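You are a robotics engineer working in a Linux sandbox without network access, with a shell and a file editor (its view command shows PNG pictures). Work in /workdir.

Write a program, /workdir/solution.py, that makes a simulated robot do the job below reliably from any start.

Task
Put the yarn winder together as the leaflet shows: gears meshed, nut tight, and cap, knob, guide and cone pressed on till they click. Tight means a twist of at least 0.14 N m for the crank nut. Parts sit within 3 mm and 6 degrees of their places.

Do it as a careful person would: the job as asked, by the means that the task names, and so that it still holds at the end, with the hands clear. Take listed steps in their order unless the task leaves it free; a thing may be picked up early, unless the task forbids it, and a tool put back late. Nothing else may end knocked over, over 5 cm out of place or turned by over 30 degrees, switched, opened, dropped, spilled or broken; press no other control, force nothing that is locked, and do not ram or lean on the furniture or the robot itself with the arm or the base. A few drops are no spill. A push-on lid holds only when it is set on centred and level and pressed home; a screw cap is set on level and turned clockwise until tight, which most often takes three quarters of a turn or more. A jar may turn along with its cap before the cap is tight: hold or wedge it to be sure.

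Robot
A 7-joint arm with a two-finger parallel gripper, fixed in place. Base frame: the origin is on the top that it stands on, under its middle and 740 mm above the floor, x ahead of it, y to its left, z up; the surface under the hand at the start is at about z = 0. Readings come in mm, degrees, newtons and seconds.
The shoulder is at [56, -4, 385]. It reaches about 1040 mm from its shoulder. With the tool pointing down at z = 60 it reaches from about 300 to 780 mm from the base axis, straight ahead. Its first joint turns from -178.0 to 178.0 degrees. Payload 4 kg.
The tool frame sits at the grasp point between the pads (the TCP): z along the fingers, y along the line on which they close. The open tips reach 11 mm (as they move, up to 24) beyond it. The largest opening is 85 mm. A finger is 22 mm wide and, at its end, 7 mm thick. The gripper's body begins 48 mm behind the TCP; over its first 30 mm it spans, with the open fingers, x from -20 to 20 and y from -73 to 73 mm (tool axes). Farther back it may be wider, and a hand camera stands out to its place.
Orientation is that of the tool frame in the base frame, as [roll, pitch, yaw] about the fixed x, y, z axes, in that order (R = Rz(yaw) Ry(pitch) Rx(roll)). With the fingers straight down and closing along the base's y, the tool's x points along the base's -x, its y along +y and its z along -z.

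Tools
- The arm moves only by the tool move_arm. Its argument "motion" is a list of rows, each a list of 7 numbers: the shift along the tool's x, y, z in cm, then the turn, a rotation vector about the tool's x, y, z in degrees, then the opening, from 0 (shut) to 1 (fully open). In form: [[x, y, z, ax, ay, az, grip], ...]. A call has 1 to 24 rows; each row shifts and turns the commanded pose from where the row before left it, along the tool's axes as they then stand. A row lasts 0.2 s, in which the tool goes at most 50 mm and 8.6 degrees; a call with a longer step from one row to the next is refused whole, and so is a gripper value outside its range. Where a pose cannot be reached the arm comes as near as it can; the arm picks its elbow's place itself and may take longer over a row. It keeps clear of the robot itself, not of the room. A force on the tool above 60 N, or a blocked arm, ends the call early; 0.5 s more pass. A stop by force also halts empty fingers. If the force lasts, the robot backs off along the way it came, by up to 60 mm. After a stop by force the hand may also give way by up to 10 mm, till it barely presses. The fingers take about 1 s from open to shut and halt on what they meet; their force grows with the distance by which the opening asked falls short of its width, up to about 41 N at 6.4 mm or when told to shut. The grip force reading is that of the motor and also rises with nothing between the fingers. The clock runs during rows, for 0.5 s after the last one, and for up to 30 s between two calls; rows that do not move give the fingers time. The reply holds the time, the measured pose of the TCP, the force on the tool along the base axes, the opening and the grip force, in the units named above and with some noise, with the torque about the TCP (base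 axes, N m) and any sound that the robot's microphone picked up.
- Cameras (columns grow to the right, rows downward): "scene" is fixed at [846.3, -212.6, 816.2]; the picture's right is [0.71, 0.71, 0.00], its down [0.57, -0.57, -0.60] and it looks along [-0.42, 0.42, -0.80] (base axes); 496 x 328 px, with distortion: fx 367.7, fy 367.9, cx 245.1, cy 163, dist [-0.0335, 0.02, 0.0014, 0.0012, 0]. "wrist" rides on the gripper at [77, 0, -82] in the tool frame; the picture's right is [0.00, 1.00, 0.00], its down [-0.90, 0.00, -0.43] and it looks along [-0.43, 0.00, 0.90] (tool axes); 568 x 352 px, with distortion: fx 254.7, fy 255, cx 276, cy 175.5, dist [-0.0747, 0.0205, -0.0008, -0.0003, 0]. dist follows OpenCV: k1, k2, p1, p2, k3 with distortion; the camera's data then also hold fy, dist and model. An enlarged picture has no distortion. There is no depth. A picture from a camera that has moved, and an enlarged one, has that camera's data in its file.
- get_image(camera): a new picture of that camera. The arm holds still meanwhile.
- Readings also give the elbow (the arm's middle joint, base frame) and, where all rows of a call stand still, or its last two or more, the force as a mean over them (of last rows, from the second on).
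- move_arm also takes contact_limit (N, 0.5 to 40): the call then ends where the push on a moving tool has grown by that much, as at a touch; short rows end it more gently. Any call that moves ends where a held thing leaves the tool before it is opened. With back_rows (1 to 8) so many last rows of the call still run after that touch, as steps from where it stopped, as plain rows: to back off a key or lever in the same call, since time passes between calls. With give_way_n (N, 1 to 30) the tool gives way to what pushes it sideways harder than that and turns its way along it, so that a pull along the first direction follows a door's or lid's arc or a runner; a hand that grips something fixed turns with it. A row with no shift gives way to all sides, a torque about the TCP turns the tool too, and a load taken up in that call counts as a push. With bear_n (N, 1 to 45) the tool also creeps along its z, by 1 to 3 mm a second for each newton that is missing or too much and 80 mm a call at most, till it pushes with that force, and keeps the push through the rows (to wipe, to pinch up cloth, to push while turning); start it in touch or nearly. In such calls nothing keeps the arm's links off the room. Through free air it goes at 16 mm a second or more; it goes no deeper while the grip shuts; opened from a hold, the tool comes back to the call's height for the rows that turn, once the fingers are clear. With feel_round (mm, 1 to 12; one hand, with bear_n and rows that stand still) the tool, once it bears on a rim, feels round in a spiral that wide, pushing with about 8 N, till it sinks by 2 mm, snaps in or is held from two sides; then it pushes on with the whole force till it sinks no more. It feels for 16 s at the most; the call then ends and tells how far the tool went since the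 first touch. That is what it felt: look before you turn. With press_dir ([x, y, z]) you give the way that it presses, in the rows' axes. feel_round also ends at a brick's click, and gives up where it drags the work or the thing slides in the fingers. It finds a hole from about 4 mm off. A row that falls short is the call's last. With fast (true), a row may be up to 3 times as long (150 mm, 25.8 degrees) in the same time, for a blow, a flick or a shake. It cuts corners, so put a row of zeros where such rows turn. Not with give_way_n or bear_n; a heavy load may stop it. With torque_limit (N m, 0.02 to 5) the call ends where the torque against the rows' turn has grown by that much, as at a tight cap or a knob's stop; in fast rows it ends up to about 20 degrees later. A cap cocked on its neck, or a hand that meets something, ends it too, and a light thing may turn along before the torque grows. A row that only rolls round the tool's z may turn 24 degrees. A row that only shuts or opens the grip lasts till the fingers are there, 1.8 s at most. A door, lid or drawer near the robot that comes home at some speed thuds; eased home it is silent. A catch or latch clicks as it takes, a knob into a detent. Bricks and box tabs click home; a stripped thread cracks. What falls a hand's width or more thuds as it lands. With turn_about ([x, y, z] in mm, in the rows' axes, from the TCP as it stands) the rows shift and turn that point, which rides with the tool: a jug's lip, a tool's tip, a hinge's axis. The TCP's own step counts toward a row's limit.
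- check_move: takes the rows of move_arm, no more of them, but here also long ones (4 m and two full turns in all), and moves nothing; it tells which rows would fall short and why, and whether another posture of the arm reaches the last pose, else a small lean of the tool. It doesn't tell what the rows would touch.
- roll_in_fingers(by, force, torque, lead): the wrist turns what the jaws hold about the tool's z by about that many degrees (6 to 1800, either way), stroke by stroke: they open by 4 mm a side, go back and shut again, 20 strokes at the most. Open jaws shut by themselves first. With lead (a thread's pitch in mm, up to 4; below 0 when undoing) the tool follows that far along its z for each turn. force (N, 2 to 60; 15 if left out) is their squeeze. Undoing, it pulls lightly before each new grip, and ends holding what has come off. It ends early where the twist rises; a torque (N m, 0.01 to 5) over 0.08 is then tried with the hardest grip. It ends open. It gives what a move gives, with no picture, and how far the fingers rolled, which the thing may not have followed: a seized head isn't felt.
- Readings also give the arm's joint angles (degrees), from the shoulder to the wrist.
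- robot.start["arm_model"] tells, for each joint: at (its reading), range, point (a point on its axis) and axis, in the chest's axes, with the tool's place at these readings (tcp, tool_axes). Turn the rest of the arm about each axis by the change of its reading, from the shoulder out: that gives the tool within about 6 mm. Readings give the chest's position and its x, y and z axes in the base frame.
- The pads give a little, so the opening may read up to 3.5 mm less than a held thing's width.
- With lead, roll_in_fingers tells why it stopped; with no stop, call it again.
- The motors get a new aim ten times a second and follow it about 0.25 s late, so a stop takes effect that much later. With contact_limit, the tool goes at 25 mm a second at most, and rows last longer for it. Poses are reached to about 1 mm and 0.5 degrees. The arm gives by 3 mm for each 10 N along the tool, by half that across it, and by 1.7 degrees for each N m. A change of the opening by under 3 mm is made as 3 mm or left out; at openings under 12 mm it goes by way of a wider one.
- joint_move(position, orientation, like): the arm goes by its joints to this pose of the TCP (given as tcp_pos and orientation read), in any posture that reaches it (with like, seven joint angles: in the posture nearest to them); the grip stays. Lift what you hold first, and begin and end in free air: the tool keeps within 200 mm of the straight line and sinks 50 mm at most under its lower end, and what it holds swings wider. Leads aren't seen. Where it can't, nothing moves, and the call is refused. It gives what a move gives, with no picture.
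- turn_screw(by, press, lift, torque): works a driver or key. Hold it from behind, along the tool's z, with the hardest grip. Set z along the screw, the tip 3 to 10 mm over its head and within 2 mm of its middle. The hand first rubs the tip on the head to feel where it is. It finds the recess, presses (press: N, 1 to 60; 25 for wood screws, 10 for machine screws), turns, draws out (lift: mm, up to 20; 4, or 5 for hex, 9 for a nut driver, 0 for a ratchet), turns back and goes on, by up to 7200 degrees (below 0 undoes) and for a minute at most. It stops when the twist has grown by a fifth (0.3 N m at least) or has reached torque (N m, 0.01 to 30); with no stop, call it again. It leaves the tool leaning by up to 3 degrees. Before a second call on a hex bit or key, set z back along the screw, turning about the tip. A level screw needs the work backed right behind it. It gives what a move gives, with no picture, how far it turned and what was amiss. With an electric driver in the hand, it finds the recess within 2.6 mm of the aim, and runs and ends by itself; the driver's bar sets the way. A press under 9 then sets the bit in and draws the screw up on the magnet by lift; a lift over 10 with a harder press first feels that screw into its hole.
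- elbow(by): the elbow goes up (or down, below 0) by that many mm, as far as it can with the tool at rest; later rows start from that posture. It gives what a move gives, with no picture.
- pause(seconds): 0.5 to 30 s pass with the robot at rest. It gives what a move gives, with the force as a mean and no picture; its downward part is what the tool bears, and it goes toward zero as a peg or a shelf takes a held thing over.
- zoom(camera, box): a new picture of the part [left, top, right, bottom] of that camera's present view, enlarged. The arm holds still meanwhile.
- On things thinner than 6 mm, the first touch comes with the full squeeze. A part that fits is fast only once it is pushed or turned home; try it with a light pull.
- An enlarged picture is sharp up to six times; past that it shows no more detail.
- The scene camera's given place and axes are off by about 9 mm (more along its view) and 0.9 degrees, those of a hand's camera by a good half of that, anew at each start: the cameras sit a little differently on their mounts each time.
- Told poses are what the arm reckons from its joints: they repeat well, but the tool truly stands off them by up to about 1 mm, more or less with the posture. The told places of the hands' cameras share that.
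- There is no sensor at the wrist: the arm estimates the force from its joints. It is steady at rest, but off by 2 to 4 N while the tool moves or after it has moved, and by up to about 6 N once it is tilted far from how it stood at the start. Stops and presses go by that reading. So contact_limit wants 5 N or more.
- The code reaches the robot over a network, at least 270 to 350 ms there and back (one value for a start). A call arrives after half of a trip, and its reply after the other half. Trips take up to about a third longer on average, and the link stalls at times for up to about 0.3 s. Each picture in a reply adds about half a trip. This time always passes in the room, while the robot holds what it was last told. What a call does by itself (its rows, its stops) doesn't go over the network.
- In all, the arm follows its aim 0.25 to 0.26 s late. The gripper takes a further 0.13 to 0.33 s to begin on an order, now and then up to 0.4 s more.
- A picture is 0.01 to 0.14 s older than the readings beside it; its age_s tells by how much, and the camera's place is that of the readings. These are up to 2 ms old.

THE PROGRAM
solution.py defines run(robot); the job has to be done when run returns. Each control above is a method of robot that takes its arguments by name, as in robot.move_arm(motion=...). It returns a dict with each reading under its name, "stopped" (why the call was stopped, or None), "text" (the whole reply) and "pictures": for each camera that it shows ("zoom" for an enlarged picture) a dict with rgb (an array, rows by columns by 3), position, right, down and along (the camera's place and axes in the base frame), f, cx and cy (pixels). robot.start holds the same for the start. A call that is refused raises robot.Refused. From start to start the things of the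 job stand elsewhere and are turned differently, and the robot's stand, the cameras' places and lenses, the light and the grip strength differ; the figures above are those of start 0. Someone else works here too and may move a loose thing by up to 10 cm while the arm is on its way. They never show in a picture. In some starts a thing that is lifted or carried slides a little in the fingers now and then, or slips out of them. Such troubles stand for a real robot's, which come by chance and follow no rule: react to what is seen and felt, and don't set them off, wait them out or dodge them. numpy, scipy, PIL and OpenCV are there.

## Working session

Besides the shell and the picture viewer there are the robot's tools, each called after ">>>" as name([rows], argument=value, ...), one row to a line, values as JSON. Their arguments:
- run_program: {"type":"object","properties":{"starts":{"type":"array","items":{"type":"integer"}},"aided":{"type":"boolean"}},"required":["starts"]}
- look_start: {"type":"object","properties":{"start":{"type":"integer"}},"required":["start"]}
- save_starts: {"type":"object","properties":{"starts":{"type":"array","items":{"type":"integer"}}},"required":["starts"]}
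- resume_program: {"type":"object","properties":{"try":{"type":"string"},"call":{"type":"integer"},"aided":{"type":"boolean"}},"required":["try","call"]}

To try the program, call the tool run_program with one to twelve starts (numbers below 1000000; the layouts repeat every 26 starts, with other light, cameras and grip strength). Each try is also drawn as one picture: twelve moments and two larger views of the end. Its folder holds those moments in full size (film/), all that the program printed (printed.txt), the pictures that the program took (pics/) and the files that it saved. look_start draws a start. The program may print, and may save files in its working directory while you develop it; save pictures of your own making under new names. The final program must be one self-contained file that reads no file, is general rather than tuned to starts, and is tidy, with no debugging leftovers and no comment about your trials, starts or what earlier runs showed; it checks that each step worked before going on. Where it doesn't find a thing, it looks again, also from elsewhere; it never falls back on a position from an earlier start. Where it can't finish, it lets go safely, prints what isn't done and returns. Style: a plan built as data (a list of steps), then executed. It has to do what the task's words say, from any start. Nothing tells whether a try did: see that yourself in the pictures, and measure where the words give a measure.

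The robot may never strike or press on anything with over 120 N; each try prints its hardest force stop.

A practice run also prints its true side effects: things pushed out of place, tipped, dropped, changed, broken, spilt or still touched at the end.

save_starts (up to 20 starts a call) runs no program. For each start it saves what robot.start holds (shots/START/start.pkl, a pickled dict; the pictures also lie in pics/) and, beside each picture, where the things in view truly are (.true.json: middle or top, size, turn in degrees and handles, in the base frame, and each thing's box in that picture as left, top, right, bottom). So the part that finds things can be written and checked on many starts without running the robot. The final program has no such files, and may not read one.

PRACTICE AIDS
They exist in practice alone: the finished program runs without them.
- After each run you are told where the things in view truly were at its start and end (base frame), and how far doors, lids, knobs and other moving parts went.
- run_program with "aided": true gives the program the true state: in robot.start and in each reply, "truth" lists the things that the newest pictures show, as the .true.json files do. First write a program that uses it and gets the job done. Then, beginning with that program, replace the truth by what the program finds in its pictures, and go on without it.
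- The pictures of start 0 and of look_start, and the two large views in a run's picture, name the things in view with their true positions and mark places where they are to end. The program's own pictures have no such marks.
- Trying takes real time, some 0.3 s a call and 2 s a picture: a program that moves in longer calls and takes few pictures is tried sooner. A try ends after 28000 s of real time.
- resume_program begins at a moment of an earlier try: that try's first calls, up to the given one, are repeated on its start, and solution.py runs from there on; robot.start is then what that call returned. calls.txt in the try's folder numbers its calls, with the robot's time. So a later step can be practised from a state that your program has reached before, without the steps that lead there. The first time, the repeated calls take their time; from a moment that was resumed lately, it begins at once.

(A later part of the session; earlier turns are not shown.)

>>> resume_program(try="031_start156", call=182, aided=true)

```text
start 156: the program ran to its end; ended at 767 s after 83 calls; force stops 0; side effects: none; picture: runs/032_start156/film.png
truly, at the start (base frame, mm): small gear middle [485.0, 366.0, 27.0], turned -62.0 degrees; crank gear middle [397.0, 101.0, 13.0], turned 139.0 degrees; crank nut middle [421.0, 364.0, 8.0], turned 151.0 degrees; axle cap middle [726.0, 175.0, 8.0], turned 143.0 degrees; crank knob middle [547.0, 130.0, 9.0], turned -142.0 degrees; yarn guide middle [722.0, 292.0, 69.0], turned 2.0 degrees; winding cone middle [532.0, 352.0, 39.0], turned 17.0 degrees; peg block middle [672.0, 290.0, 17.0], turned 2.0 degrees; leaflet middle [406.0, 511.0, 133.0], turned 2.0 degrees
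truly, at the end (base frame, mm): small gear middle [380.0, 245.0, 45.0], turned -121.0 degrees; idler gear middle [425.0, 245.0, 30.0], turned 147.0 degrees; crank gear middle [493.0, 245.0, 31.0], turned -37.0 degrees; crank nut middle [493.0, 245.0, 50.0], turned 122.0 degrees; axle cap middle [425.0, 245.0, 51.0], turned 55.0 degrees; crank knob middle [547.0, 130.0, 9.0], turned -142.0 degrees; yarn guide middle [722.0, 292.0, 69.0], turned 2.0 degrees; winding cone middle [532.0, 352.0, 39.0], turned 17.0 degrees; peg block middle [672.0, 290.0, 17.0], turned 2.0 degrees; leaflet middle [406.0, 511.0, 133.0], turned 2.0 degrees
[710] press on the cap: the axle cap slipped out of the fingers
END 767
```

```bash
cd /workdir && ls && wc -l src/*.py && cat dev/build.sh && cat runs/032_start156/log.txt | head -150
```

```text
__pycache__
dev
out
pics
runs
shots
solution.py
src
start0
  101 src/00_head.py
  245 src/10_shapes.py
  145 src/20_arm.py
  268 src/30_vision.py
  393 src/40_world.py
  274 src/50_plan.py
  174 src/60_hand.py
  319 src/70_job.py
 1919 total
#!/bin/sh
# build.sh [final]
cd /workdir; cat src/*.py > solution.py
[ "$1" = final ] || cat dev/wrap.py >> solution.py
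python3 -m py_compile solution.py && python3 -c "import solution" && wc -l solution.py
[   0.0 #182] ===== press on the cap cpu 0
[   0.0 #182] inspect axle cap
[   0.0 #182] look for axle cap [723.1 180.5   0. ] 340
[ 548.4 #183]     joint 0  [686.5 116.  235.4] tilt 15 F [ 0.2 -1.1  0.3] g 0.0 [   4   47    0   70  -15   56 -117] 
[ 549.6 #184]     move_ 2  [686.3 116.  235.1] tilt 15 F [-0.3 -1.1  0.4] g 0.0  
[ 549.6 #186] recognise axle cap [694.1 153.9   7.5] s=0.69 sup=39 at [694.7 154.5   8.9] tilt 89.8 err [-0.3  0.5 -0.1] ttilt 90
[ 549.6 #186] look for axle cap [694.7 154.5   8.9] 230.0
[ 557.2 #187]     joint 0  [700.1 134.6 148.2] tilt 15 F [ 0.8 -0.4  0.6] g 0.0 [  5  67   0  43 -14  77 -42] 
[ 558.5 #188]     move_ 2  [700.2 134.6 148.5] tilt 15 F [ 0.8 -0.5  0.5] g 0.0  
[ 558.5 #189] recognise axle cap [694.7 154.5   8.9] s=0.72 sup=40 at [694.7 153.8   8.8] tilt 89.5 err [-0.3 -0.2 -0.2] ttilt 90
[ 558.5 #190] TAKE axle cap cost 91 width 15 tilts 1 0 to [632.8  52.5   9. ] hold [-19.3   0.    7.5]
[ 591.8 #191]     joint 0  [695.5 150.2  83.6] tilt 0 F [ 0.3 -0.8 -0.7] g 0.0 [ 13  66   1  56  -1  58 -29] 
[ 593.1 #192]     move_ 2  [694.6 153.2  82.9] tilt 0 F [ 0.4 -1.1 -0.5] g 23.9  
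[ 593.1 #193] measure axle cap s=0.90 sup=24 at [694.7 154.    8.8] tilt 89.5 err [-0.3 -0.  -0.2] ttilt 90 moved [-0.09, 0.15, -0.05] [-0.   0.   0.3]
[ 594.9 #194]     move_ 2  [694.  153.7  67.6] tilt 0 F [ 0.6 -1.   1.4] g 23.9  
[ 597.4 #195]     move_ 8 {'contact_limit': 9} [694.7 154.   27.8] tilt 0 F [ 0.4 -1.4 -0.2] g 23.9  
[ 598.8 #196]     move_ 1  [694.5 153.9  28.1] tilt 0 F [ 0.5 -2.1  0.4] g 14.8  
[ 600.2 #197]     move_ 3  [694.6 153.9  52.3] tilt 0 F [ 0.9 -1.8 -0.1] g 14.8  
[ 602.9 #198]     joint 0  [631.4  61.1  51.8] tilt 0 F [-0.5 -0.7 -0.4] g 14.8 [ 6 60  0 78  0 41  0] 
[ 604.2 #199]     move_ 2  [632.1  59.8  52. ] tilt 0 F [-0.9 -0.2  0.1] g 14.8  
[ 605.4 #200]     move_ 2  [631.7  60.   43.7] tilt 0 F [-0.3 -2.4  0.4] g 14.8  
[ 608.2 #201]     move_ 10 {'contact_limit': 6} [631.9  60.1  27.9] tilt 0 F [-0.5 -1.4  2. ] g 14.8  ['stopped in row 10: the force on the tool changed by as much as was asked; the commanded pose now lies on the r']
[ 608.2 #201] let go at [632.8  52.7   8.6] in base [ 207.4 -192.5    8.6]
[ 609.7 #202]     move_ 3  [632.1  60.1  27.9] tilt 0 F [-0.2 -1.4  1.6] g 14.8  
[ 611.1 #203]     move_ 1  [632.1  60.1  27.8] tilt 0 F [-0.2 -1.5  1.3] g 24.5  
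[ 613.2 #204]     move_ 6  [631.7  60.5  83.4] tilt 0 F [ 0.4 -0.8 -0.3] g 24.5  
[ 613.2 #204] inspect axle cap
[ 613.2 #204] look for axle cap [632.3  60.2   8.6] 230.0
[ 616.5 #205]     joint 0  [649.6  70.3 148.6] tilt 15 F [-1.2 -0.9  0.5] g 24.5 [ 9 64 -1 49  6 82 19] 
[ 618.2 #206]     move_ 2  [649.6  70.3 148.4] tilt 15 F [-1.4 -0.8  0.4] g 0.0  
[ 618.2 #207] recognise axle cap [632.3  60.2   8.6] s=0.51 sup=23 at [633.6  59.5   8.9] tilt 89.7 err [-0.4 -0.5 -0.1] ttilt 90
[ 618.2 #208] TAKE axle cap cost 66 width 18 tilts 18 52 to [631.7  62.6   3.1] hold [-19.3   0.   20.2]
[ 631.1 #209]     joint 0  [636.6  30.1  81. ] tilt 18 F [ 0.2 -0.7  0. ] g 0.0 [ -6  60   2  74 -24  52 -61] 
[ 633.1 #210]     move_ 2  [636.6  30.5  81.1] tilt 18 F [ 0.2 -0.7 -0.1] g 26.8  
[ 633.1 #211] measure axle cap s=0.75 sup=22 at [633.3  59.3   8.8] tilt 89.6 err [-0.7 -0.7 -0.2] ttilt 90 moved [-0.29, -0.15, -0.1] [-0.1 -0.  -0.6]
[ 634.9 #212]     move_ 2  [636.4  34.8  66.6] tilt 18 F [ 0.2 -0.9 -1.4] g 26.8  
[ 637.4 #213]     move_ 8 {'contact_limit': 9} [635.3  47.   28.1] tilt 18 F [ 0.5 -0.7 -0.4] g 26.8  
[ 639.0 #214]     move_ 1  [635.1  47.   28.1] tilt 18 F [ 0.3 -0.8 -0.4] g 18.0  
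[ 640.5 #215]     move_ 3  [633.8  46.9  51.9] tilt 18 F [ 1.6 -0.3 -0.3] g 18.0  
[ 643.3 #216]     joint 0  [637.6  65.2  53.2] tilt 8 F [ 0.7 -0.9 -0.6] g 18.0 [  8  65   1  65   1  57 -89] 
[ 645.7 #217]     joint 0  [690.8  81.9  98.1] tilt 26 F [ 0.  -2.2 -0.5] g 18.0 [  20   67    2   55   26   66 -115] 
[ 647.9 #218]     joint 0  [631.2  73.6  52.3] tilt 52 F [-0.6 -2.2  0.3] g 18.0 [  30   78    0   58   47   77 -139] 
[ 649.2 #219]     move_ 2  [631.3  73.5  52.7] tilt 52 F [-0.5 -2.5  0.7] g 18.0  
[ 650.4 #220]     move_ 2  [631.1  73.4  44.2] tilt 52 F [-1.4 -2.8  0.8] g 18.0  
[ 653.2 #221]     move_ 10 {'contact_limit': 6} [630.8  73.8  28.3] tilt 52 F [-0.8 -1.6  1.2] g 18.0  ['stopped in row 10: the force on the tool changed by as much as was asked; the commanded pose now lies on the r']
[ 653.2 #221] let go at [631.5  62.6   2.9] in base [ 206.1 -182.6    2.9]
[ 654.7 #222]     move_ 3  [631.   73.7  28.3] tilt 52 F [-0.5 -1.6  0.8] g 18.0  
[ 656.1 #223]     move_ 1  [631.   73.7  28.2] tilt 52 F [-0.1 -1.6 -0.2] g 27.2  
[ 658.2 #224]     move_ 6  [626.3 117.2  62.1] tilt 52 F [-1.3 -2.5  1.1] g 27.2  
[ 658.2 #224] inspect axle cap
[ 658.2 #224] look for axle cap [632.   59.9   9.9] 230.0
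[ 661.3 #225]     joint 0  [576.1 156.5  96.5] tilt 45 F [-0.6 -3.1 -0.2] g 27.2 [  40   62    0   87   56   57 -143] 
[ 663.1 #226]     move_ 2  [576.3 156.6  96.5] tilt 45 F [-0.5 -3.1 -0.2] g 0.0  
[ 663.1 #227] recognise axle cap [632.   59.9   9.9] s=0.67 sup=44 at [632.3  64.8   7.5] tilt 180.0 err [-0.7 -0.2 -0.5] ttilt 180
[ 663.1 #228] TAKE axle cap cost 136 width 18 tilts 18 52 to [631.3  67.   13.6] hold [ -0.   -6.9 -13.5]
[ 691.2 #229]     joint 0  [539.1  81.   50.8] tilt 19 F [-1.  -1.6  0.2] g 0.0 [  18   60    2   82   14   52 -104] 
[ 694.2 #230]     joint 0  [632.4  41.1  80.9] tilt 18 F [ 1.6 -0.9 -0.3] g 0.0 [ -5  59   1  78 -26  48 -66] 
[ 696.0 #231]     move_ 2  [632.1  41.1  80.6] tilt 18 F [ 1.5 -0.9 -0.3] g 26.8  
[ 696.0 #232] measure axle cap s=0.65 sup=40 at [631.9  65.8   7.4] tilt 179.4 err [-1.1  0.8 -0.6] ttilt 180 moved [-0.4, 1.02, -0.02] [ 0.6 -0.2 -0. ]
[ 697.9 #233]     move_ 2  [631.9  46.3  66.5] tilt 19 F [ 1.  -0.5 -0.7] g 26.8  
[ 700.4 #234]     move_ 8 {'contact_limit': 9} [631.6  59.   28. ] tilt 19 F [ 0.7 -1.1 -1.2] g 26.8  
[ 702.0 #235]     move_ 1  [631.6  58.7  28.3] tilt 19 F [ 0.9 -1.  -0.9] g 18.0  
[ 703.4 #236]     move_ 3  [631.1  58.6  51.8] tilt 19 F [ 1.7 -1.4 -0.6] g 18.0  
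[ 706.2 #237]     joint 0  [633.6  76.4  48.9] tilt 7 F [-0.6 -1.4 -0.6] g 18.0 [  8  65   2  67  -1  56 -90] 
[ 708.6 #238]     joint 0  [689.4  85.9  93.4] tilt 26 F [-1.1 -2.   0.4] g 18.0 [  20   68    2   55   26   66 -116] 
[ 710.3 #239]     joint 0  [659.3  82.7  67. ] tilt 35 F [-2.3 -1.1 -1.2] g 0.0 [  24   72    1   56   33   70 -124] ['stopped: the held thing left the tool; the commanded pose is now the measured one']
[ 710.3 #239] PRINT press on the cap: the axle cap slipped out of the fingers
[ 710.3 #239] inspect axle cap
[ 710.3 #239] look for axle cap [659.3  82.7   0. ] 340
[ 714.2 #240]     joint 0  [594.3  44.7 235.3] tilt 15 F [ 0.9 -0.5  0.1] g 0.0 [   1   33    0   98  -13   37 -141] 
[ 715.4 #241]     move_ 2  [594.6  44.7 235.2] tilt 15 F [ 0.8 -0.5  0. ] g 0.0  
[ 715.4 #243] recognise axle cap [661.6 113.9   7.5] s=0.76 sup=23 at [662.5 115.4   7.4] tilt 0.0 err [ 0.5  1.4 -0.6] ttilt 0
[ 715.4 #243] look for axle cap [662.5 115.4   7.4] 230.0
[ 723.3 #244]     joint 0  [672.3  98.3 146.9] tilt 15 F [ 0.8 -0.4 -0.1] g 0.0 [  3  62   0  54 -14  72 -57] 
[ 724.5 #245]     move_ 2  [672.7  98.8 146.8] tilt 15 F [ 0.5  0.4 -0.1] g 0.0  
[ 724.5 #246] recognise axle cap [662.5 115.4   7.4] s=0.81 sup=25 at [662.  114.6   7.4] tilt 0.1 err [ 0.   0.6 -0.6] ttilt 0
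[ 724.5 #247] TAKE axle cap cost 30 width 18 tilts 18 18 to [425.3 245.1  43.2] hold [-1.9  7.2 28.7]
[ 733.1 #248]     joint 0  [655.8 138.4  80.4] tilt 18 F [-0.3 -1.3 -0.3] g 0.0 [  23   63    2   67   20   54 -109] 
[ 735.0 #249]     move_ 2  [655.9 138.1  80.4] tilt 18 F [-0.3 -1.3  0. ] g 26.8  
[ 735.0 #250] measure axle cap s=0.91 sup=28 at [661.8 114.5   7.3] tilt 0.6 err [-0.2  0.5 -0.7] ttilt 0 moved [-0.17, -0.1, -0.07] [0.4 0.3 0. ]
[ 736.8 #251]     move_ 2  [657.1 133.6  66.8] tilt 18 F [-0.1 -1.3 -0.3] g 26.8  
[ 739.2 #252]     move_ 8 {'contact_limit': 9} [659.8 120.8  27.8] tilt 18 F [-1.1 -1.3 -0.6] g 26.8  
[ 740.9 #253]     move_ 1  [659.9 121.   28.8] tilt 18 F [-0.4 -1.5 -0.1] g 18.0  
[ 742.3 #254]     move_ 3  [660.3 121.5  52.7] tilt 18 F [-0.2 -2.  -0.1] g 18.0  
[ 743.8 #255]     joint 0  [661.4 120.8  98.3] tilt 18 F [-0.3 -0.8 -0.4] g 18.0 [  21   61    3   67   18   55 -106] 
[ 746.8 #256]     joint 0  [425.  252.3 116.5] tilt 18 F [ 0.3 -2.1 -0.1] g 18.0 [  45   49    2   95   14   50 -143] 
[ 748.0 #257]     move_ 2  [425.  252.   96.3] tilt 18 F [-0.7 -1.5  1.2] g 18.0  
[ 749.3 #258]     move_ 2  [425.4 252.4  88.1] tilt 18 F [-0.9 -1.2 -0.2] g 18.0  
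[ 751.7 #259]     move_ 8 {'contact_limit': 8} [425.3 252.3  72.8] tilt 18 F [-1.8 -1.2  5. ] g 18.0  
[ 751.7 #259] threaded 0.7 off [0.1 0.2]
[ 753.5 #260]     move_ 5  [425.1 252.   71.6] tilt 18 F [-2.6 -1.9  9.9] g 18.0  ['heard: snap']
[ 753.5 #260] let go at [425.3 245.1  42.7] in base [-0.  -0.1 42.7]
[ 755.2 #261]     move_ 4  [425.1 252.1  71.6] tilt 18 F [-2.4 -1.6  5.6] g 18.0  
[ 757.0 #262]     move_ 1  [425.1 252.   71.5] tilt 18 F [-1.3 -0.8  0.4] g 26.8  
[ 759.3 #263]     move_ 7  [424.7 269.3 122.7] tilt 18 F [ 0.1 -1.1  0.3] g 26.8  
[ 759.3 #263] look for base [414.9 245.1  28. ] 380
[ 764.8 #264]     joint 0  [462.7 163.8 298.4] tilt 15 F [-0.5 -0.5 -0.8] g 26.8 [ 11  26  -1  96 -15  64 -65] 
[ 766.6 #265]     move_ 2  [462.6 163.8 298.2] tilt 15 F [-0.5 -0.5 -0.8] g 0.0  
[ 766.6 #265] END cpu 73
```

```bash
cd /workdir && cat src/00_head.py src/10_shapes.py src/20_arm.py
```

```text
"""Puts the yarn winder together as its leaflet shows.

The hand camera surveys the table and is calibrated on the winder's base. Each part is then found
by its colour, measured by fitting its outline, taken with a grasp that is planned clear of
everything else, and fitted by feel. Lengths are in mm, angles in degrees and forces in N; a pose
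is a 4 x 4 matrix in the robot's base frame.
"""
import contextlib
import functools
import itertools
import math
from dataclasses import dataclass, field, replace

import cv2
import numpy as np
from scipy import fft, ndimage, optimize
from scipy.sparse import csgraph
from scipy.spatial.transform import Rotation

UP = np.array([0.0, 0.0, 1.0])


class Setback(Exception):
    """Something did not go as planned; the step may be tried again."""


# ------------------------------------------------------------------------------------- geometry

def frame(place=(0, 0, 0), axes=None):
    pose = np.eye(4)
    pose[:3, 3] = place
    if axes is not None:
        pose[:3, :3] = axes
    return pose


def turn(*vector):
    """The rotation matrix of a rotation vector given in degrees."""
    return cv2.Rodrigues(np.radians(np.array(vector, float)))[0]


def turn_of(axes):
    return np.degrees(Rotation.from_matrix(axes).as_rotvec())


def spun(pose, angle):
    """The pose turned about its own z."""
    return pose @ frame(axes=turn(0, 0, angle))


def shifted(pose, shift):
    return frame(pose[:3, 3] + shift, pose[:3, :3])


def inverse(pose):
    return frame(-pose[:3, 3] @ pose[:3, :3], pose[:3, :3].T)


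def carry(pose, points):
    return np.asarray(points, float) @ pose[:3, :3].T + pose[:3, 3]


def unit(vectors):
    return vectors / (np.linalg.norm(vectors, axis=-1, keepdims=True) + 1e-12)


def length(vector):
    return float(np.linalg.norm(vector))


def angle_between(a, b):
    return math.degrees(math.acos(np.clip(unit(a) @ unit(b), -1, 1)))


def heading(vector):
    return math.degrees(math.atan2(vector[1], vector[0]))


def wrapped(angle):
    return (angle + 180) % 360 - 180


def pointing(yaw, tilt):
    """Axes whose z leans by `tilt` from the vertical towards the heading `yaw`."""
    return turn(0, 0, yaw) @ turn(0, tilt, 0)


def circle(count):
    angles = np.arange(count) * 2 * np.pi / count
    return np.c_[np.cos(angles), np.sin(angles), np.zeros(count)]


def line(start, end, step=30.0, swing=8.0):
    """Poses from `start` (left out) straight to `end`, at most `step` mm and `swing` deg apart."""
    shift = end[:3, 3] - start[:3, 3]
    twist = turn_of(start[:3, :3].T @ end[:3, :3])
    count = max(1, math.ceil(max(length(shift) / step, length(twist) / swing)))
    return [frame(start[:3, 3] + shift * t, start[:3, :3] @ turn(*twist * t))
            for t in np.arange(1, count + 1) / count]


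# --------------------------------------------------------------------------------------- shapes

class Solid:
    """A box, or a cylinder about its z: what clearances and lines of sight are reckoned with."""

    def __init__(self, pose, half, is_round=False):
        self.pose, self.half, self.is_round = pose, np.array(half, float), is_round
        self.back = inverse(pose)
        rim = circle(16) if is_round else np.array([[1, 1, 0], [-1, 1, 0], [-1, -1, 0], [1, -1, 0]])
        self.corners = carry(pose, np.vstack([rim - UP, rim + UP]) * self.half)

    def moved(self, pose):
        return Solid(pose @ self.pose, self.half, self.is_round)

    def distance(self, points):
        local = np.abs(carry(self.back, points))
        if self.is_round:
            over = np.stack([np.hypot(local[..., 0], local[..., 1]) - self.half[0],
                             local[..., 2] - self.half[2]], -1)
        else:
            over = local - self.half
        return np.linalg.norm(np.maximum(over, 0), axis=-1) + np.minimum(over.max(-1), 0)

    def hides(self, points, eye):
        """Whether the solid stands between each point and the eye."""
        origin = carry(self.back, eye)
        rays = carry(self.back, points) - origin + 1e-9
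        ends = np.stack([(-self.half - origin) / rays, (self.half - origin) / rays])
        enter, leave = ends.min(0).max(-1), ends.max(0).min(-1)
        if self.is_round:
            a, b = (rays[:, :2] ** 2).sum(1), rays[:, :2] @ origin[:2]
            root = np.sqrt(np.maximum(b * b - a * (origin[:2] @ origin[:2] - self.half[0] ** 2), 0))
            enter, leave = np.maximum(enter, (-b - root) / a), np.minimum(leave, (root - b) / a)
        return np.maximum(enter, 0) < np.minimum(leave, 1 - 1.5 / np.linalg.norm(rays, axis=1))

    def surface(self, step):
        spans = [np.linspace(-h, h, math.ceil(2 * h / step) + 1) for h in self.half]
        if self.is_round:
            radius, top = self.half[0], self.half[2]
            rings = [(radius, z) for z in spans[2]]
            rings += [(r, z) for r in np.arange(radius - step, 0, -step) for z in (-top, top)]
            local = np.vstack([circle(math.ceil(6.3 * r / step) + 2) * r + UP * z for r, z in rings])
        else:
            local = np.stack(np.meshgrid(*spans), -1).reshape(-1, 3)
            local = local[(np.abs(local) > self.half - 1e-6).any(1)]
        return carry(self.pose, local)


def box(xs, ys, zs, pose=frame()):
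    spans = np.array([xs, ys, zs], float)
    return Solid(pose @ frame(spans.mean(1)), np.abs(spans[:, 1] - spans[:, 0]) / 2)


def drum(radius, low, high, pose=frame()):
    return Solid(pose @ frame(UP * (low + high) / 2), (radius, radius, (high - low) / 2), True)


class Lathe:
    """A turned form. Its profile lists (radius, height): outwards, up the side, and inwards."""

    def __init__(self, profile, pose=frame(), lowest_edge=-1.0):
        self.profile, self.pose, self.back = np.array(profile, float), pose, inverse(pose)
        self.steps = np.diff(self.profile, axis=0)
        normals = unit(self.steps[:, ::-1] * (1, -1))
        points, tangents, sides, marks = [], [], [], []
        for i, (radius, z) in enumerate(self.profile[1:-1]):
            if z >= lowest_edge:
                rim = circle(int(np.clip(3.2 * radius, 14, 64)))
                points.append(rim * radius + UP * z)
                tangents.append(np.cross(UP, rim))
                sides.append(np.stack([rim * n[0] + UP * n[1] for n in normals[i:i + 2]], 1))
                marks.append(np.full(len(rim), normals[i] @ normals[i + 1] < 0.8))
        self.rims = [np.concatenate(part) for part in (points, tangents, sides, marks)]
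        self.walls = np.array([(*(start + step * t), step[0] / step[1])
                               for start, step in zip(self.profile, self.steps)
                               if step[1] > 1.4 and start[1] >= lowest_edge
                               for t in (np.arange(0.5, step[1] / 2.2) * 2.2 / step[1])]).reshape(-1, 3)

    def edges(self, eye):
        """Points, tangents and outward normals (zero at a crease) of the edges that face the eye."""
        eye = carry(self.back, eye)
        points, tangents, outward = facing_edges(*self.rims, eye)
        radius, z, slope = self.walls.T
        cosine = (radius + slope * (eye[2] - z)) / (math.hypot(eye[0], eye[1]) + 1e-9)
        seen = np.abs(cosine) < 1
        for side in (-1, 1):
            angle = math.atan2(eye[1], eye[0]) + side * np.arccos(cosine[seen])
            out = np.c_[np.cos(angle), np.sin(angle), 0 * angle]
            points = np.vstack([points, out * radius[seen, None] + UP * z[seen, None]])
            tangents = np.vstack([tangents, out * slope[seen, None] + UP])
            outward = np.vstack([outward, out])
        axes = self.pose[:3, :3].T
        return carry(self.pose, points), tangents @ axes, outward @ axes

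    def contains(self, points):
        local = carry(self.back, points)
        radius, z = np.hypot(local[..., 0], local[..., 1]), local[..., 2]
        inside = np.zeros(z.shape, bool)
        for (r0, z0), (dr, dz) in zip(self.profile, self.steps):
            if dz:
                inside ^= ((z0 > z) != (z0 + dz > z)) & (radius + 0.15 * np.sign(dz) < r0 + (z - z0) * dr / dz)
        return inside


class Slab:
    """A box with rounded edges; those that do not lie on the table are fitted."""

    def __init__(self, solid, rounding=0.0, step=6.0):
        self.core, self.rounding = Solid(solid.pose, solid.half - rounding), rounding
        half, rows = self.core.half, []
        for along, a, b in ((0, 1, 2), (1, 0, 2), (2, 0, 1)):
            for side_a, side_b in itertools.product((-1, 1), (1,) if along < 2 else (-1, 1)):
                tangent, normals = np.eye(3)[along], np.eye(3)[[a, b]] * [[side_a], [side_b]]
                rows += [(normals.sum(0) * half + tangent * t, tangent, normals)
                         for t in np.arange(step / 2 - half[along], half[along] - 2, step)]
        points, tangents, sides = map(np.array, zip(*rows))
        axes = solid.pose[:3, :3].T
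        self.rims = carry(solid.pose, points), tangents @ axes, sides @ axes, np.zeros(len(rows), bool)

    def edges(self, eye):
        points, tangents, outward = facing_edges(*self.rims, eye)
        across = unit(np.cross(points - eye, tangents))
        return points + across * np.sign((across * outward).sum(1))[:, None] * self.rounding, tangents, outward

    def contains(self, points):
        return self.core.distance(points) < self.rounding - 0.2


def facing_edges(points, tangents, sides, creased, eye):
    facing = np.einsum('nsk,nk->ns', sides, eye - points) > 0
    outline = facing[:, 0] != facing[:, 1]
    seen = outline | (facing[:, 0] & creased)
    return points[seen], tangents[seen], (unit(sides.sum(1)) * outline[:, None])[seen]


class Shape:
    """A rigid thing: exact `forms` for fitting its edges, and `solids` for its bulk."""

    def __init__(self, forms, solids, step=3.0):
        self.forms, self.solids = forms, solids
        self.bulk = sorted((solid for solid in solids if solid.half[:2].min() > 4.8), key=lambda solid: -solid.half.prod())
        self.cloud = np.vstack([solid.surface(step) for solid in solids])
        self.middle = (self.cloud.min(0) + self.cloud.max(0)) / 2
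        self.radius = np.linalg.norm(self.cloud - self.middle, axis=1).max()

    def edges(self, eye):
        """The edges that the shape does not hide itself: points, tangents, outward normals."""
        points, tangents, outward = map(np.vstack, zip(*(form.edges(eye) for form in self.forms)))
        reach = np.cumsum(np.linspace(0.8, 3.0, 40))
        rays = points[:, None] + unit(eye - points)[:, None] * reach[reach < 2 * self.radius, None]
        seen = ~np.any([form.contains(rays).any(1) for form in self.forms], axis=0)
        return points[seen], tangents[seen], outward[seen]


def rounded_top(radius, top, rounding):
    return [(radius - rounding * (1 - math.cos(a)), top - rounding * (1 - math.sin(a)))
            for a in np.radians([0, 30, 60, 90])] + [(0, top)]


def bore_mouth(radius, depth):
    return [(0, depth), (radius, depth), (radius, 1.1), (radius + 1.1, 0)]


def pin(radius, low, top):
    return [(radius, low), (radius, top - 1.1), (radius - 1.1, top), (0, top)]


def wheel(root, hub, *extras):
    profile = [(5.15, 0), (root, 0), (root, 10), (hub, 10), (hub, 24), (6.2, 24), (5.15, 22.9), (5.15, 0)]
    return Shape([Lathe(profile, lowest_edge=8)], [drum(root + 4.6, 0, 10), drum(hub, 10, 24), *extras])


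def at_x(x):
    return frame((x, 0, 0))


# The base's frame lies on the table under the idler's axle; its x points to the crank's axle.
SOCKET, SPINDLE, AXLE, CRANK = at_x(-120.4), at_x(-45.4), at_x(0), at_x(67.8)
WASHER = [(0, 16), (10, 16), (10, 18)]
PLATE = box((-137.7, 116.8), (-37.5, 37.5), (0, 16))
TABS = [box((x - 12, x + 12), (side * 36, side * 59.5), (0, 3)) for x in (-84.5, 70) for side in (-1, 1)]
BASE_SHAPE = Shape(
    [Lathe(WASHER + pin(4, 18, 50), SPINDLE), Lathe(WASHER + pin(5, 18, 52.5), AXLE),
     Lathe(WASHER + [(5, 18), (5, 42)] + pin(2.95, 42, 56), CRANK),
     Lathe([(0, 16), (10.9, 16), (10.9, 36), (6.2, 36), (4.7, 34.5), (4.7, 18), (0, 18)], SOCKET),
     Slab(PLATE, 3.5)],
    [PLATE, *TABS, drum(4, 16, 50, SPINDLE), drum(5, 16, 52.5, AXLE), drum(5, 16, 42, CRANK),
     drum(3, 42, 56, CRANK), drum(11, 16, 36, SOCKET)], step=4)

LANDMARKS = np.vstack([PLATE.corners[4:], [(-120.4, 0, 36), (-45.4, 0, 50), (0, 0, 52.5), (67.8, 0, 56)]])

BLOCK_BODY = box((-75, 75), (-40, 40), (0, 20))
BLOCK_HOLES = [frame((x, 0, 4)) for x in (-49.5, 49.5)]
BLOCK_SHAPE = Shape([Slab(BLOCK_BODY)], [BLOCK_BODY, drum(5, 20, 33, at_x(-35)), drum(5, 20, 33, at_x(35))], step=4)

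# The leaflet's frame lies under the middle of its lower edge; it leans back towards +y.
LEAFLET_SHAPE = Shape([], [box((-212, 212), (0, 297), (-3, 0), frame(axes=turn(63.5, 0, 0))),
                           box((-212, 212), (0, 195), (0, 3)), box((-212, 212), (135, 195), (0, 265))], step=6)

CRANK_PIN = frame((28, 0, 10))
BARREL = frame((0, 0, 24), turn(0, 22, 0))
EYELET = np.array([(8.8 * math.sin(a), 0.9 * a, 119.9 - 8.8 * math.cos(a)) for a in np.linspace(0, 8, 40)])

SMALL_GEAR_SHAPE = Shape(
    [Lathe([(0, 0), (14.9, 0), (14.9, 10), (9.5, 10), (9.5, 40)] + pin(5, 40, 54), lowest_edge=8)],
    [drum(19.5, 0, 10), drum(9.5, 10, 40), drum(5, 40, 54)])
IDLER_SHAPE = wheel(24.9, 9.5)
CRANK_GEAR_SHAPE = wheel(37.2, 10.8, drum(3.5, 0, 16, CRANK_PIN))
PIN_SHAPE = Shape([Lathe([(0, 0)] + pin(3.35, 0, 16))], [drum(3.4, 0, 16)])
NUT_SHAPE = Shape([Lathe([(3.2, 0), (12.8, 0), (12.8, 14.5), (3.2, 14.5), (3.2, 0)])], [drum(13, 0, 15)])
CAP_SHAPE = Shape([Lathe(bore_mouth(5, 10) + [(9, 0)] + rounded_top(9, 15, 2.8))], [drum(9, 0, 15)])
KNOB_SHAPE = Shape([Lathe(bore_mouth(3.7, 15) + [(8.45, 0)] + rounded_top(8.45, 40, 3.8))], [drum(8.5, 0, 40)])
GUIDE_SHAPE = Shape(
    [Lathe([(0, 0), (3.4, 0), (4.5, 1.1), (4.5, 16), (8, 16), (8, 49), (3.5, 55), (1.7, 55), (1.7, 109), (0, 109)])],
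    [drum(4.5, 0, 16), drum(8, 16, 53), drum(1.8, 53, 109), box((-11, 11), (-1, 8), (109, 131))])
CONE_SHAPE = Shape(
    [Lathe([(0, 0), (41.8, 0), (41.8, 4.1), (17.8, 4.1), (14.6, 83), (16, 84), (16, 88), (14, 90), (0, 90)], BARREL),
     Lathe(bore_mouth(5.2, 13) + [(10.45, 0), (10.45, 28), (0, 28)])],
    [drum(42, 0, 4, BARREL), drum(17.3, 4, 44, BARREL), drum(15.8, 44, 90, BARREL), drum(10.5, 0, 24)])

STAND = Shape([], [box((-110, 130), (-170, 190), (0, 102)), drum(55, 0, 440, at_x(60)),
                   drum(30, 0, 900, frame((-70, 160, 0)))], step=6)


def fingertip(gap):
    """How far the fingertips reach beyond the TCP at this opening."""
    return 11 + 0.95 * (math.sqrt(57.1 ** 2 - (gap / 2 - 5) ** 2) - 43)


def fingers(gap):
    """The fingers at this opening, in the tool's frame; the first four solids are their tips."""
    half, tip = gap / 2, fingertip(gap)
    link = frame((0, half + 25, tip - 51), turn(-140 - 1.1 * half, 0, 0))
    finger = [box((-11, 11), (half, half + 7.5), (tip - 38, tip)),
              box((-11, 11), (half, half + 12.5), (tip - 42, tip - 6)),
              box((-19, 19), (half + 2, half + 16), (-70, tip - 39)),
              box((-14, 14), (half + 2, half + 30), (tip - 60, tip - 42)),
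              box((-14, 14), (-8, 8), (-6, 55), link)]
    both = [solid.moved(spun(frame(), angle)) for solid in finger for angle in (0, 180)]
    return both + [box((-20, 20), (-62, 62), (-95, -60))]


WRIST = [drum(40, -110, -64), drum(47, -345, -100), box((-68, -35), (-22, 22), (-135, -75)),
         box((-17, 17), (-25, 25), (-38, 2), frame((77, 0, -82), turn(0, -25.5, 0))),
         box((30, 80), (-15, 15), (-135, -98)), box((30, 85), (-50, 50), (-195, -135))]


# ------------------------------------------------------------------------------------------ arm

SHOULDER = np.array([60.0, 0.0, 384.8])
UPPER_ARM, FOREARM, HAND = 420.7, 314.3, 309.5
ELBOW_OFFSET = np.array([0, 12.5, 0])
JOINT_RANGES = np.array([(-120, 120), (0, 115), (-90, 90), (14, 143), (-175, 175), (-113, 113), (-170, 170)])
DOWN = np.diag([1.0, -1.0, -1.0])
WIDEST = 85.0
GIVE = np.array([0.15, 0.15, 0.3])


def reach_for(poses):
    """The swing and lean of the upper arm and the bend of the elbow, in radians, that bring the wrist to each pose."""
    wrist = poses[:, :3, 3] - HAND * poses[:, :3, 2] - SHOULDER
    bend = np.arccos(np.clip(((wrist ** 2).sum(1) - UPPER_ARM ** 2 - FOREARM ** 2) / (2 * UPPER_ARM * FOREARM), -1, 1))
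    lean = (np.arctan2(np.hypot(wrist[:, 0], wrist[:, 1]), wrist[:, 2])
            - np.arctan2(FOREARM * np.sin(bend), UPPER_ARM + FOREARM * np.cos(bend)))
    return np.arctan2(wrist[:, 1], wrist[:, 0]), lean, bend


def elbows_for(poses):
    swing, lean, _ = reach_for(poses)
    return SHOULDER + UPPER_ARM * np.c_[np.sin(lean) * np.cos(swing), np.sin(lean) * np.sin(swing), np.cos(lean)]


def joints_for(poses):
    """Joint angles that put the tool at each pose with the elbow up and the third joint at zero."""
    poses = np.reshape(poses, (-1, 4, 4))
    swing, lean, bend = reach_for(poses)
    forearm = Rotation.from_euler('ZY', np.c_[swing, lean + bend])
    along = forearm.apply(poses[:, :3, 2], inverse=True)
    roll = np.arctan(-along[:, 1] / (along[:, 0] + 1e-9)) * (np.abs(along[:, 1]) > 0.02)
    pitch = np.arctan2(along[:, 0] * np.cos(roll) - along[:, 1] * np.sin(roll), along[:, 2])
    across = (forearm * Rotation.from_euler('ZY', np.c_[-roll, pitch])).apply(poses[:, :3, 0], inverse=True)
    return np.degrees(np.c_[swing, lean, 0 * lean, bend, roll, pitch, np.arctan2(across[:, 1], -across[:, 0])])


def poses_at(joints):
    """The tool's pose for each row of joint angles."""
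    swing, lean, twist, bend, roll, pitch, spin = np.radians(np.reshape(joints, (-1, 7))).T
    upper = Rotation.from_euler('ZYZ', np.c_[swing, lean, -twist])
    forearm = upper * Rotation.from_euler('YZ', np.c_[bend, -roll])
    poses = np.tile(np.eye(4), (len(swing), 1, 1))
    poses[:, :3, :3] = (forearm * Rotation.from_euler('YZ', np.c_[pitch, np.pi - spin])).as_matrix()
    elbow = upper.apply(UP * UPPER_ARM + ELBOW_OFFSET) - Rotation.from_rotvec(np.outer(swing, UP)).apply(ELBOW_OFFSET)
    poses[:, :3, 3] = SHOULDER + elbow + forearm.apply(UP * FOREARM) + HAND * poses[:, :3, 2]
    return poses


def leeway(joints):
    """For each row of joint angles, how far it stays from the limits; below 0 is out of reach."""
    return np.minimum(joints - JOINT_RANGES[:, 0], JOINT_RANGES[:, 1] - joints).min(-1)


class Arm:
    """The robot's controls in terms of poses. `pose` is where the tool is, `aim` where it is told to be."""

    def __init__(self, robot):
        self.robot = robot
        self.clicks = 0
        self.note(robot.start)
        self.aim, self.opening = self.pose, min(self.gap, WIDEST)

    def note(self, reply):
        self.pose = frame(reply['tcp_pos'], Rotation.from_euler('xyz', reply['orientation'], degrees=True).as_matrix())
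        self.gap, self.joints = reply['finger_gap'], np.array(reply['joint angles'])
        self.force, self.text = np.array(reply['force']), reply['text']
        self.clicks += sum(row.startswith('heard') and ('snap' in row or 'click' in row)
                           for row in self.text.splitlines())

    def call(self, control, **arguments):
        try:
            reply = getattr(self.robot, control)(**arguments)
        except self.robot.Refused as refusal:
            raise Setback(f'{control} was refused: {refusal}') from None
        if 'tcp_pos' in reply:
            self.note(reply)
        return reply

    def give(self, force):
        """How far the tool gives way to the force."""
        axes = self.pose[:3, :3]
        return axes @ (GIVE * (force @ axes))

    def follow(self, poses, rest=1, **options):
        """Moves through the poses and rests for some rows. Tells whether something stopped it."""
        poses = np.array([*poses, *[[self.aim, *poses][-1]] * rest])
        for some in np.array_split(poses, math.ceil(len(poses) / 24)):
            steps = [inverse(before) @ after for before, after in zip([self.aim, *some], some)]
            rows = [np.r_[step[:3, 3] / 10, turn_of(step[:3, :3]), self.opening / WIDEST].tolist() for step in steps]
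            stopped = self.call('move_arm', motion=rows, **options)['stopped']
            fell_short = 'out of reach' in self.text
            if stopped or fell_short:
                self.aim = self.pose
                if fell_short:
                    self.swing(self.pose, self.joints)
                return True
            self.aim = some[-1]
        return False

    def go(self, *poses):
        """Goes straight to each of the poses in turn. Tells whether something stopped it."""
        return self.follow([between for a, b in zip([self.aim, *poses], poses) for between in line(a, b)])

    def slide(self, shift, step=30.0, rest=1):
        """Shifts the aim by at most `step` mm a row. Tells whether something stopped it."""
        return self.follow(line(self.aim, shifted(self.aim, shift), step), rest)

    def feel(self, pose, force, step=2.5):
        """Goes slowly towards the pose. Tells whether it ended at a touch."""
        start = self.aim
        touched = self.follow(line(start, pose, step, 3.0), rest=0, contact_limit=force)
        if touched:
            way = unit((pose - start)[:3, 3])
            self.aim = shifted(start, way * (way @ (self.pose - start)[:3, 3]))
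        return touched

    def bear(self, force, idle):
        """Shifts the aim so that the hand presses straight down with the force; `idle` is the reading in free air."""
        self.slide(self.give(self.force - idle - UP * force), 1.5, rest=2)

    def creep(self, poses, force, idle, **options):
        """Moves through the poses while it creeps down to keep up the force."""
        stopped = self.follow(poses, rest=3, bear_n=force, press_dir=(-self.aim[2, :3]).tolist(), **options)
        self.aim = self.pose if stopped else shifted(self.pose, -self.give(self.force - idle))

    def screw(self, angle, twist, pitch):
        """Turns what stands between the fingers by up to the angle. Tells whether the twist was reached."""
        self.call('roll_in_fingers', by=angle, force=30, torque=twist, lead=pitch)
        self.aim, self.opening = self.pose, self.gap
        return 'twist' in self.text

    def jaws(self, opening):
        self.opening = float(min(opening, WIDEST))
        self.follow([])

    def swing(self, pose, joints):
        """Goes by the joints to the pose, in this posture. Tells whether something stopped it."""
        angles = Rotation.from_matrix(pose[:3, :3]).as_euler('xyz', degrees=True)
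        stopped = self.call('joint_move', position=pose[:3, 3].tolist(), orientation=angles.tolist(),
                            like=joints.tolist())['stopped']
        self.aim = self.pose if stopped else pose
        return bool(stopped)
```

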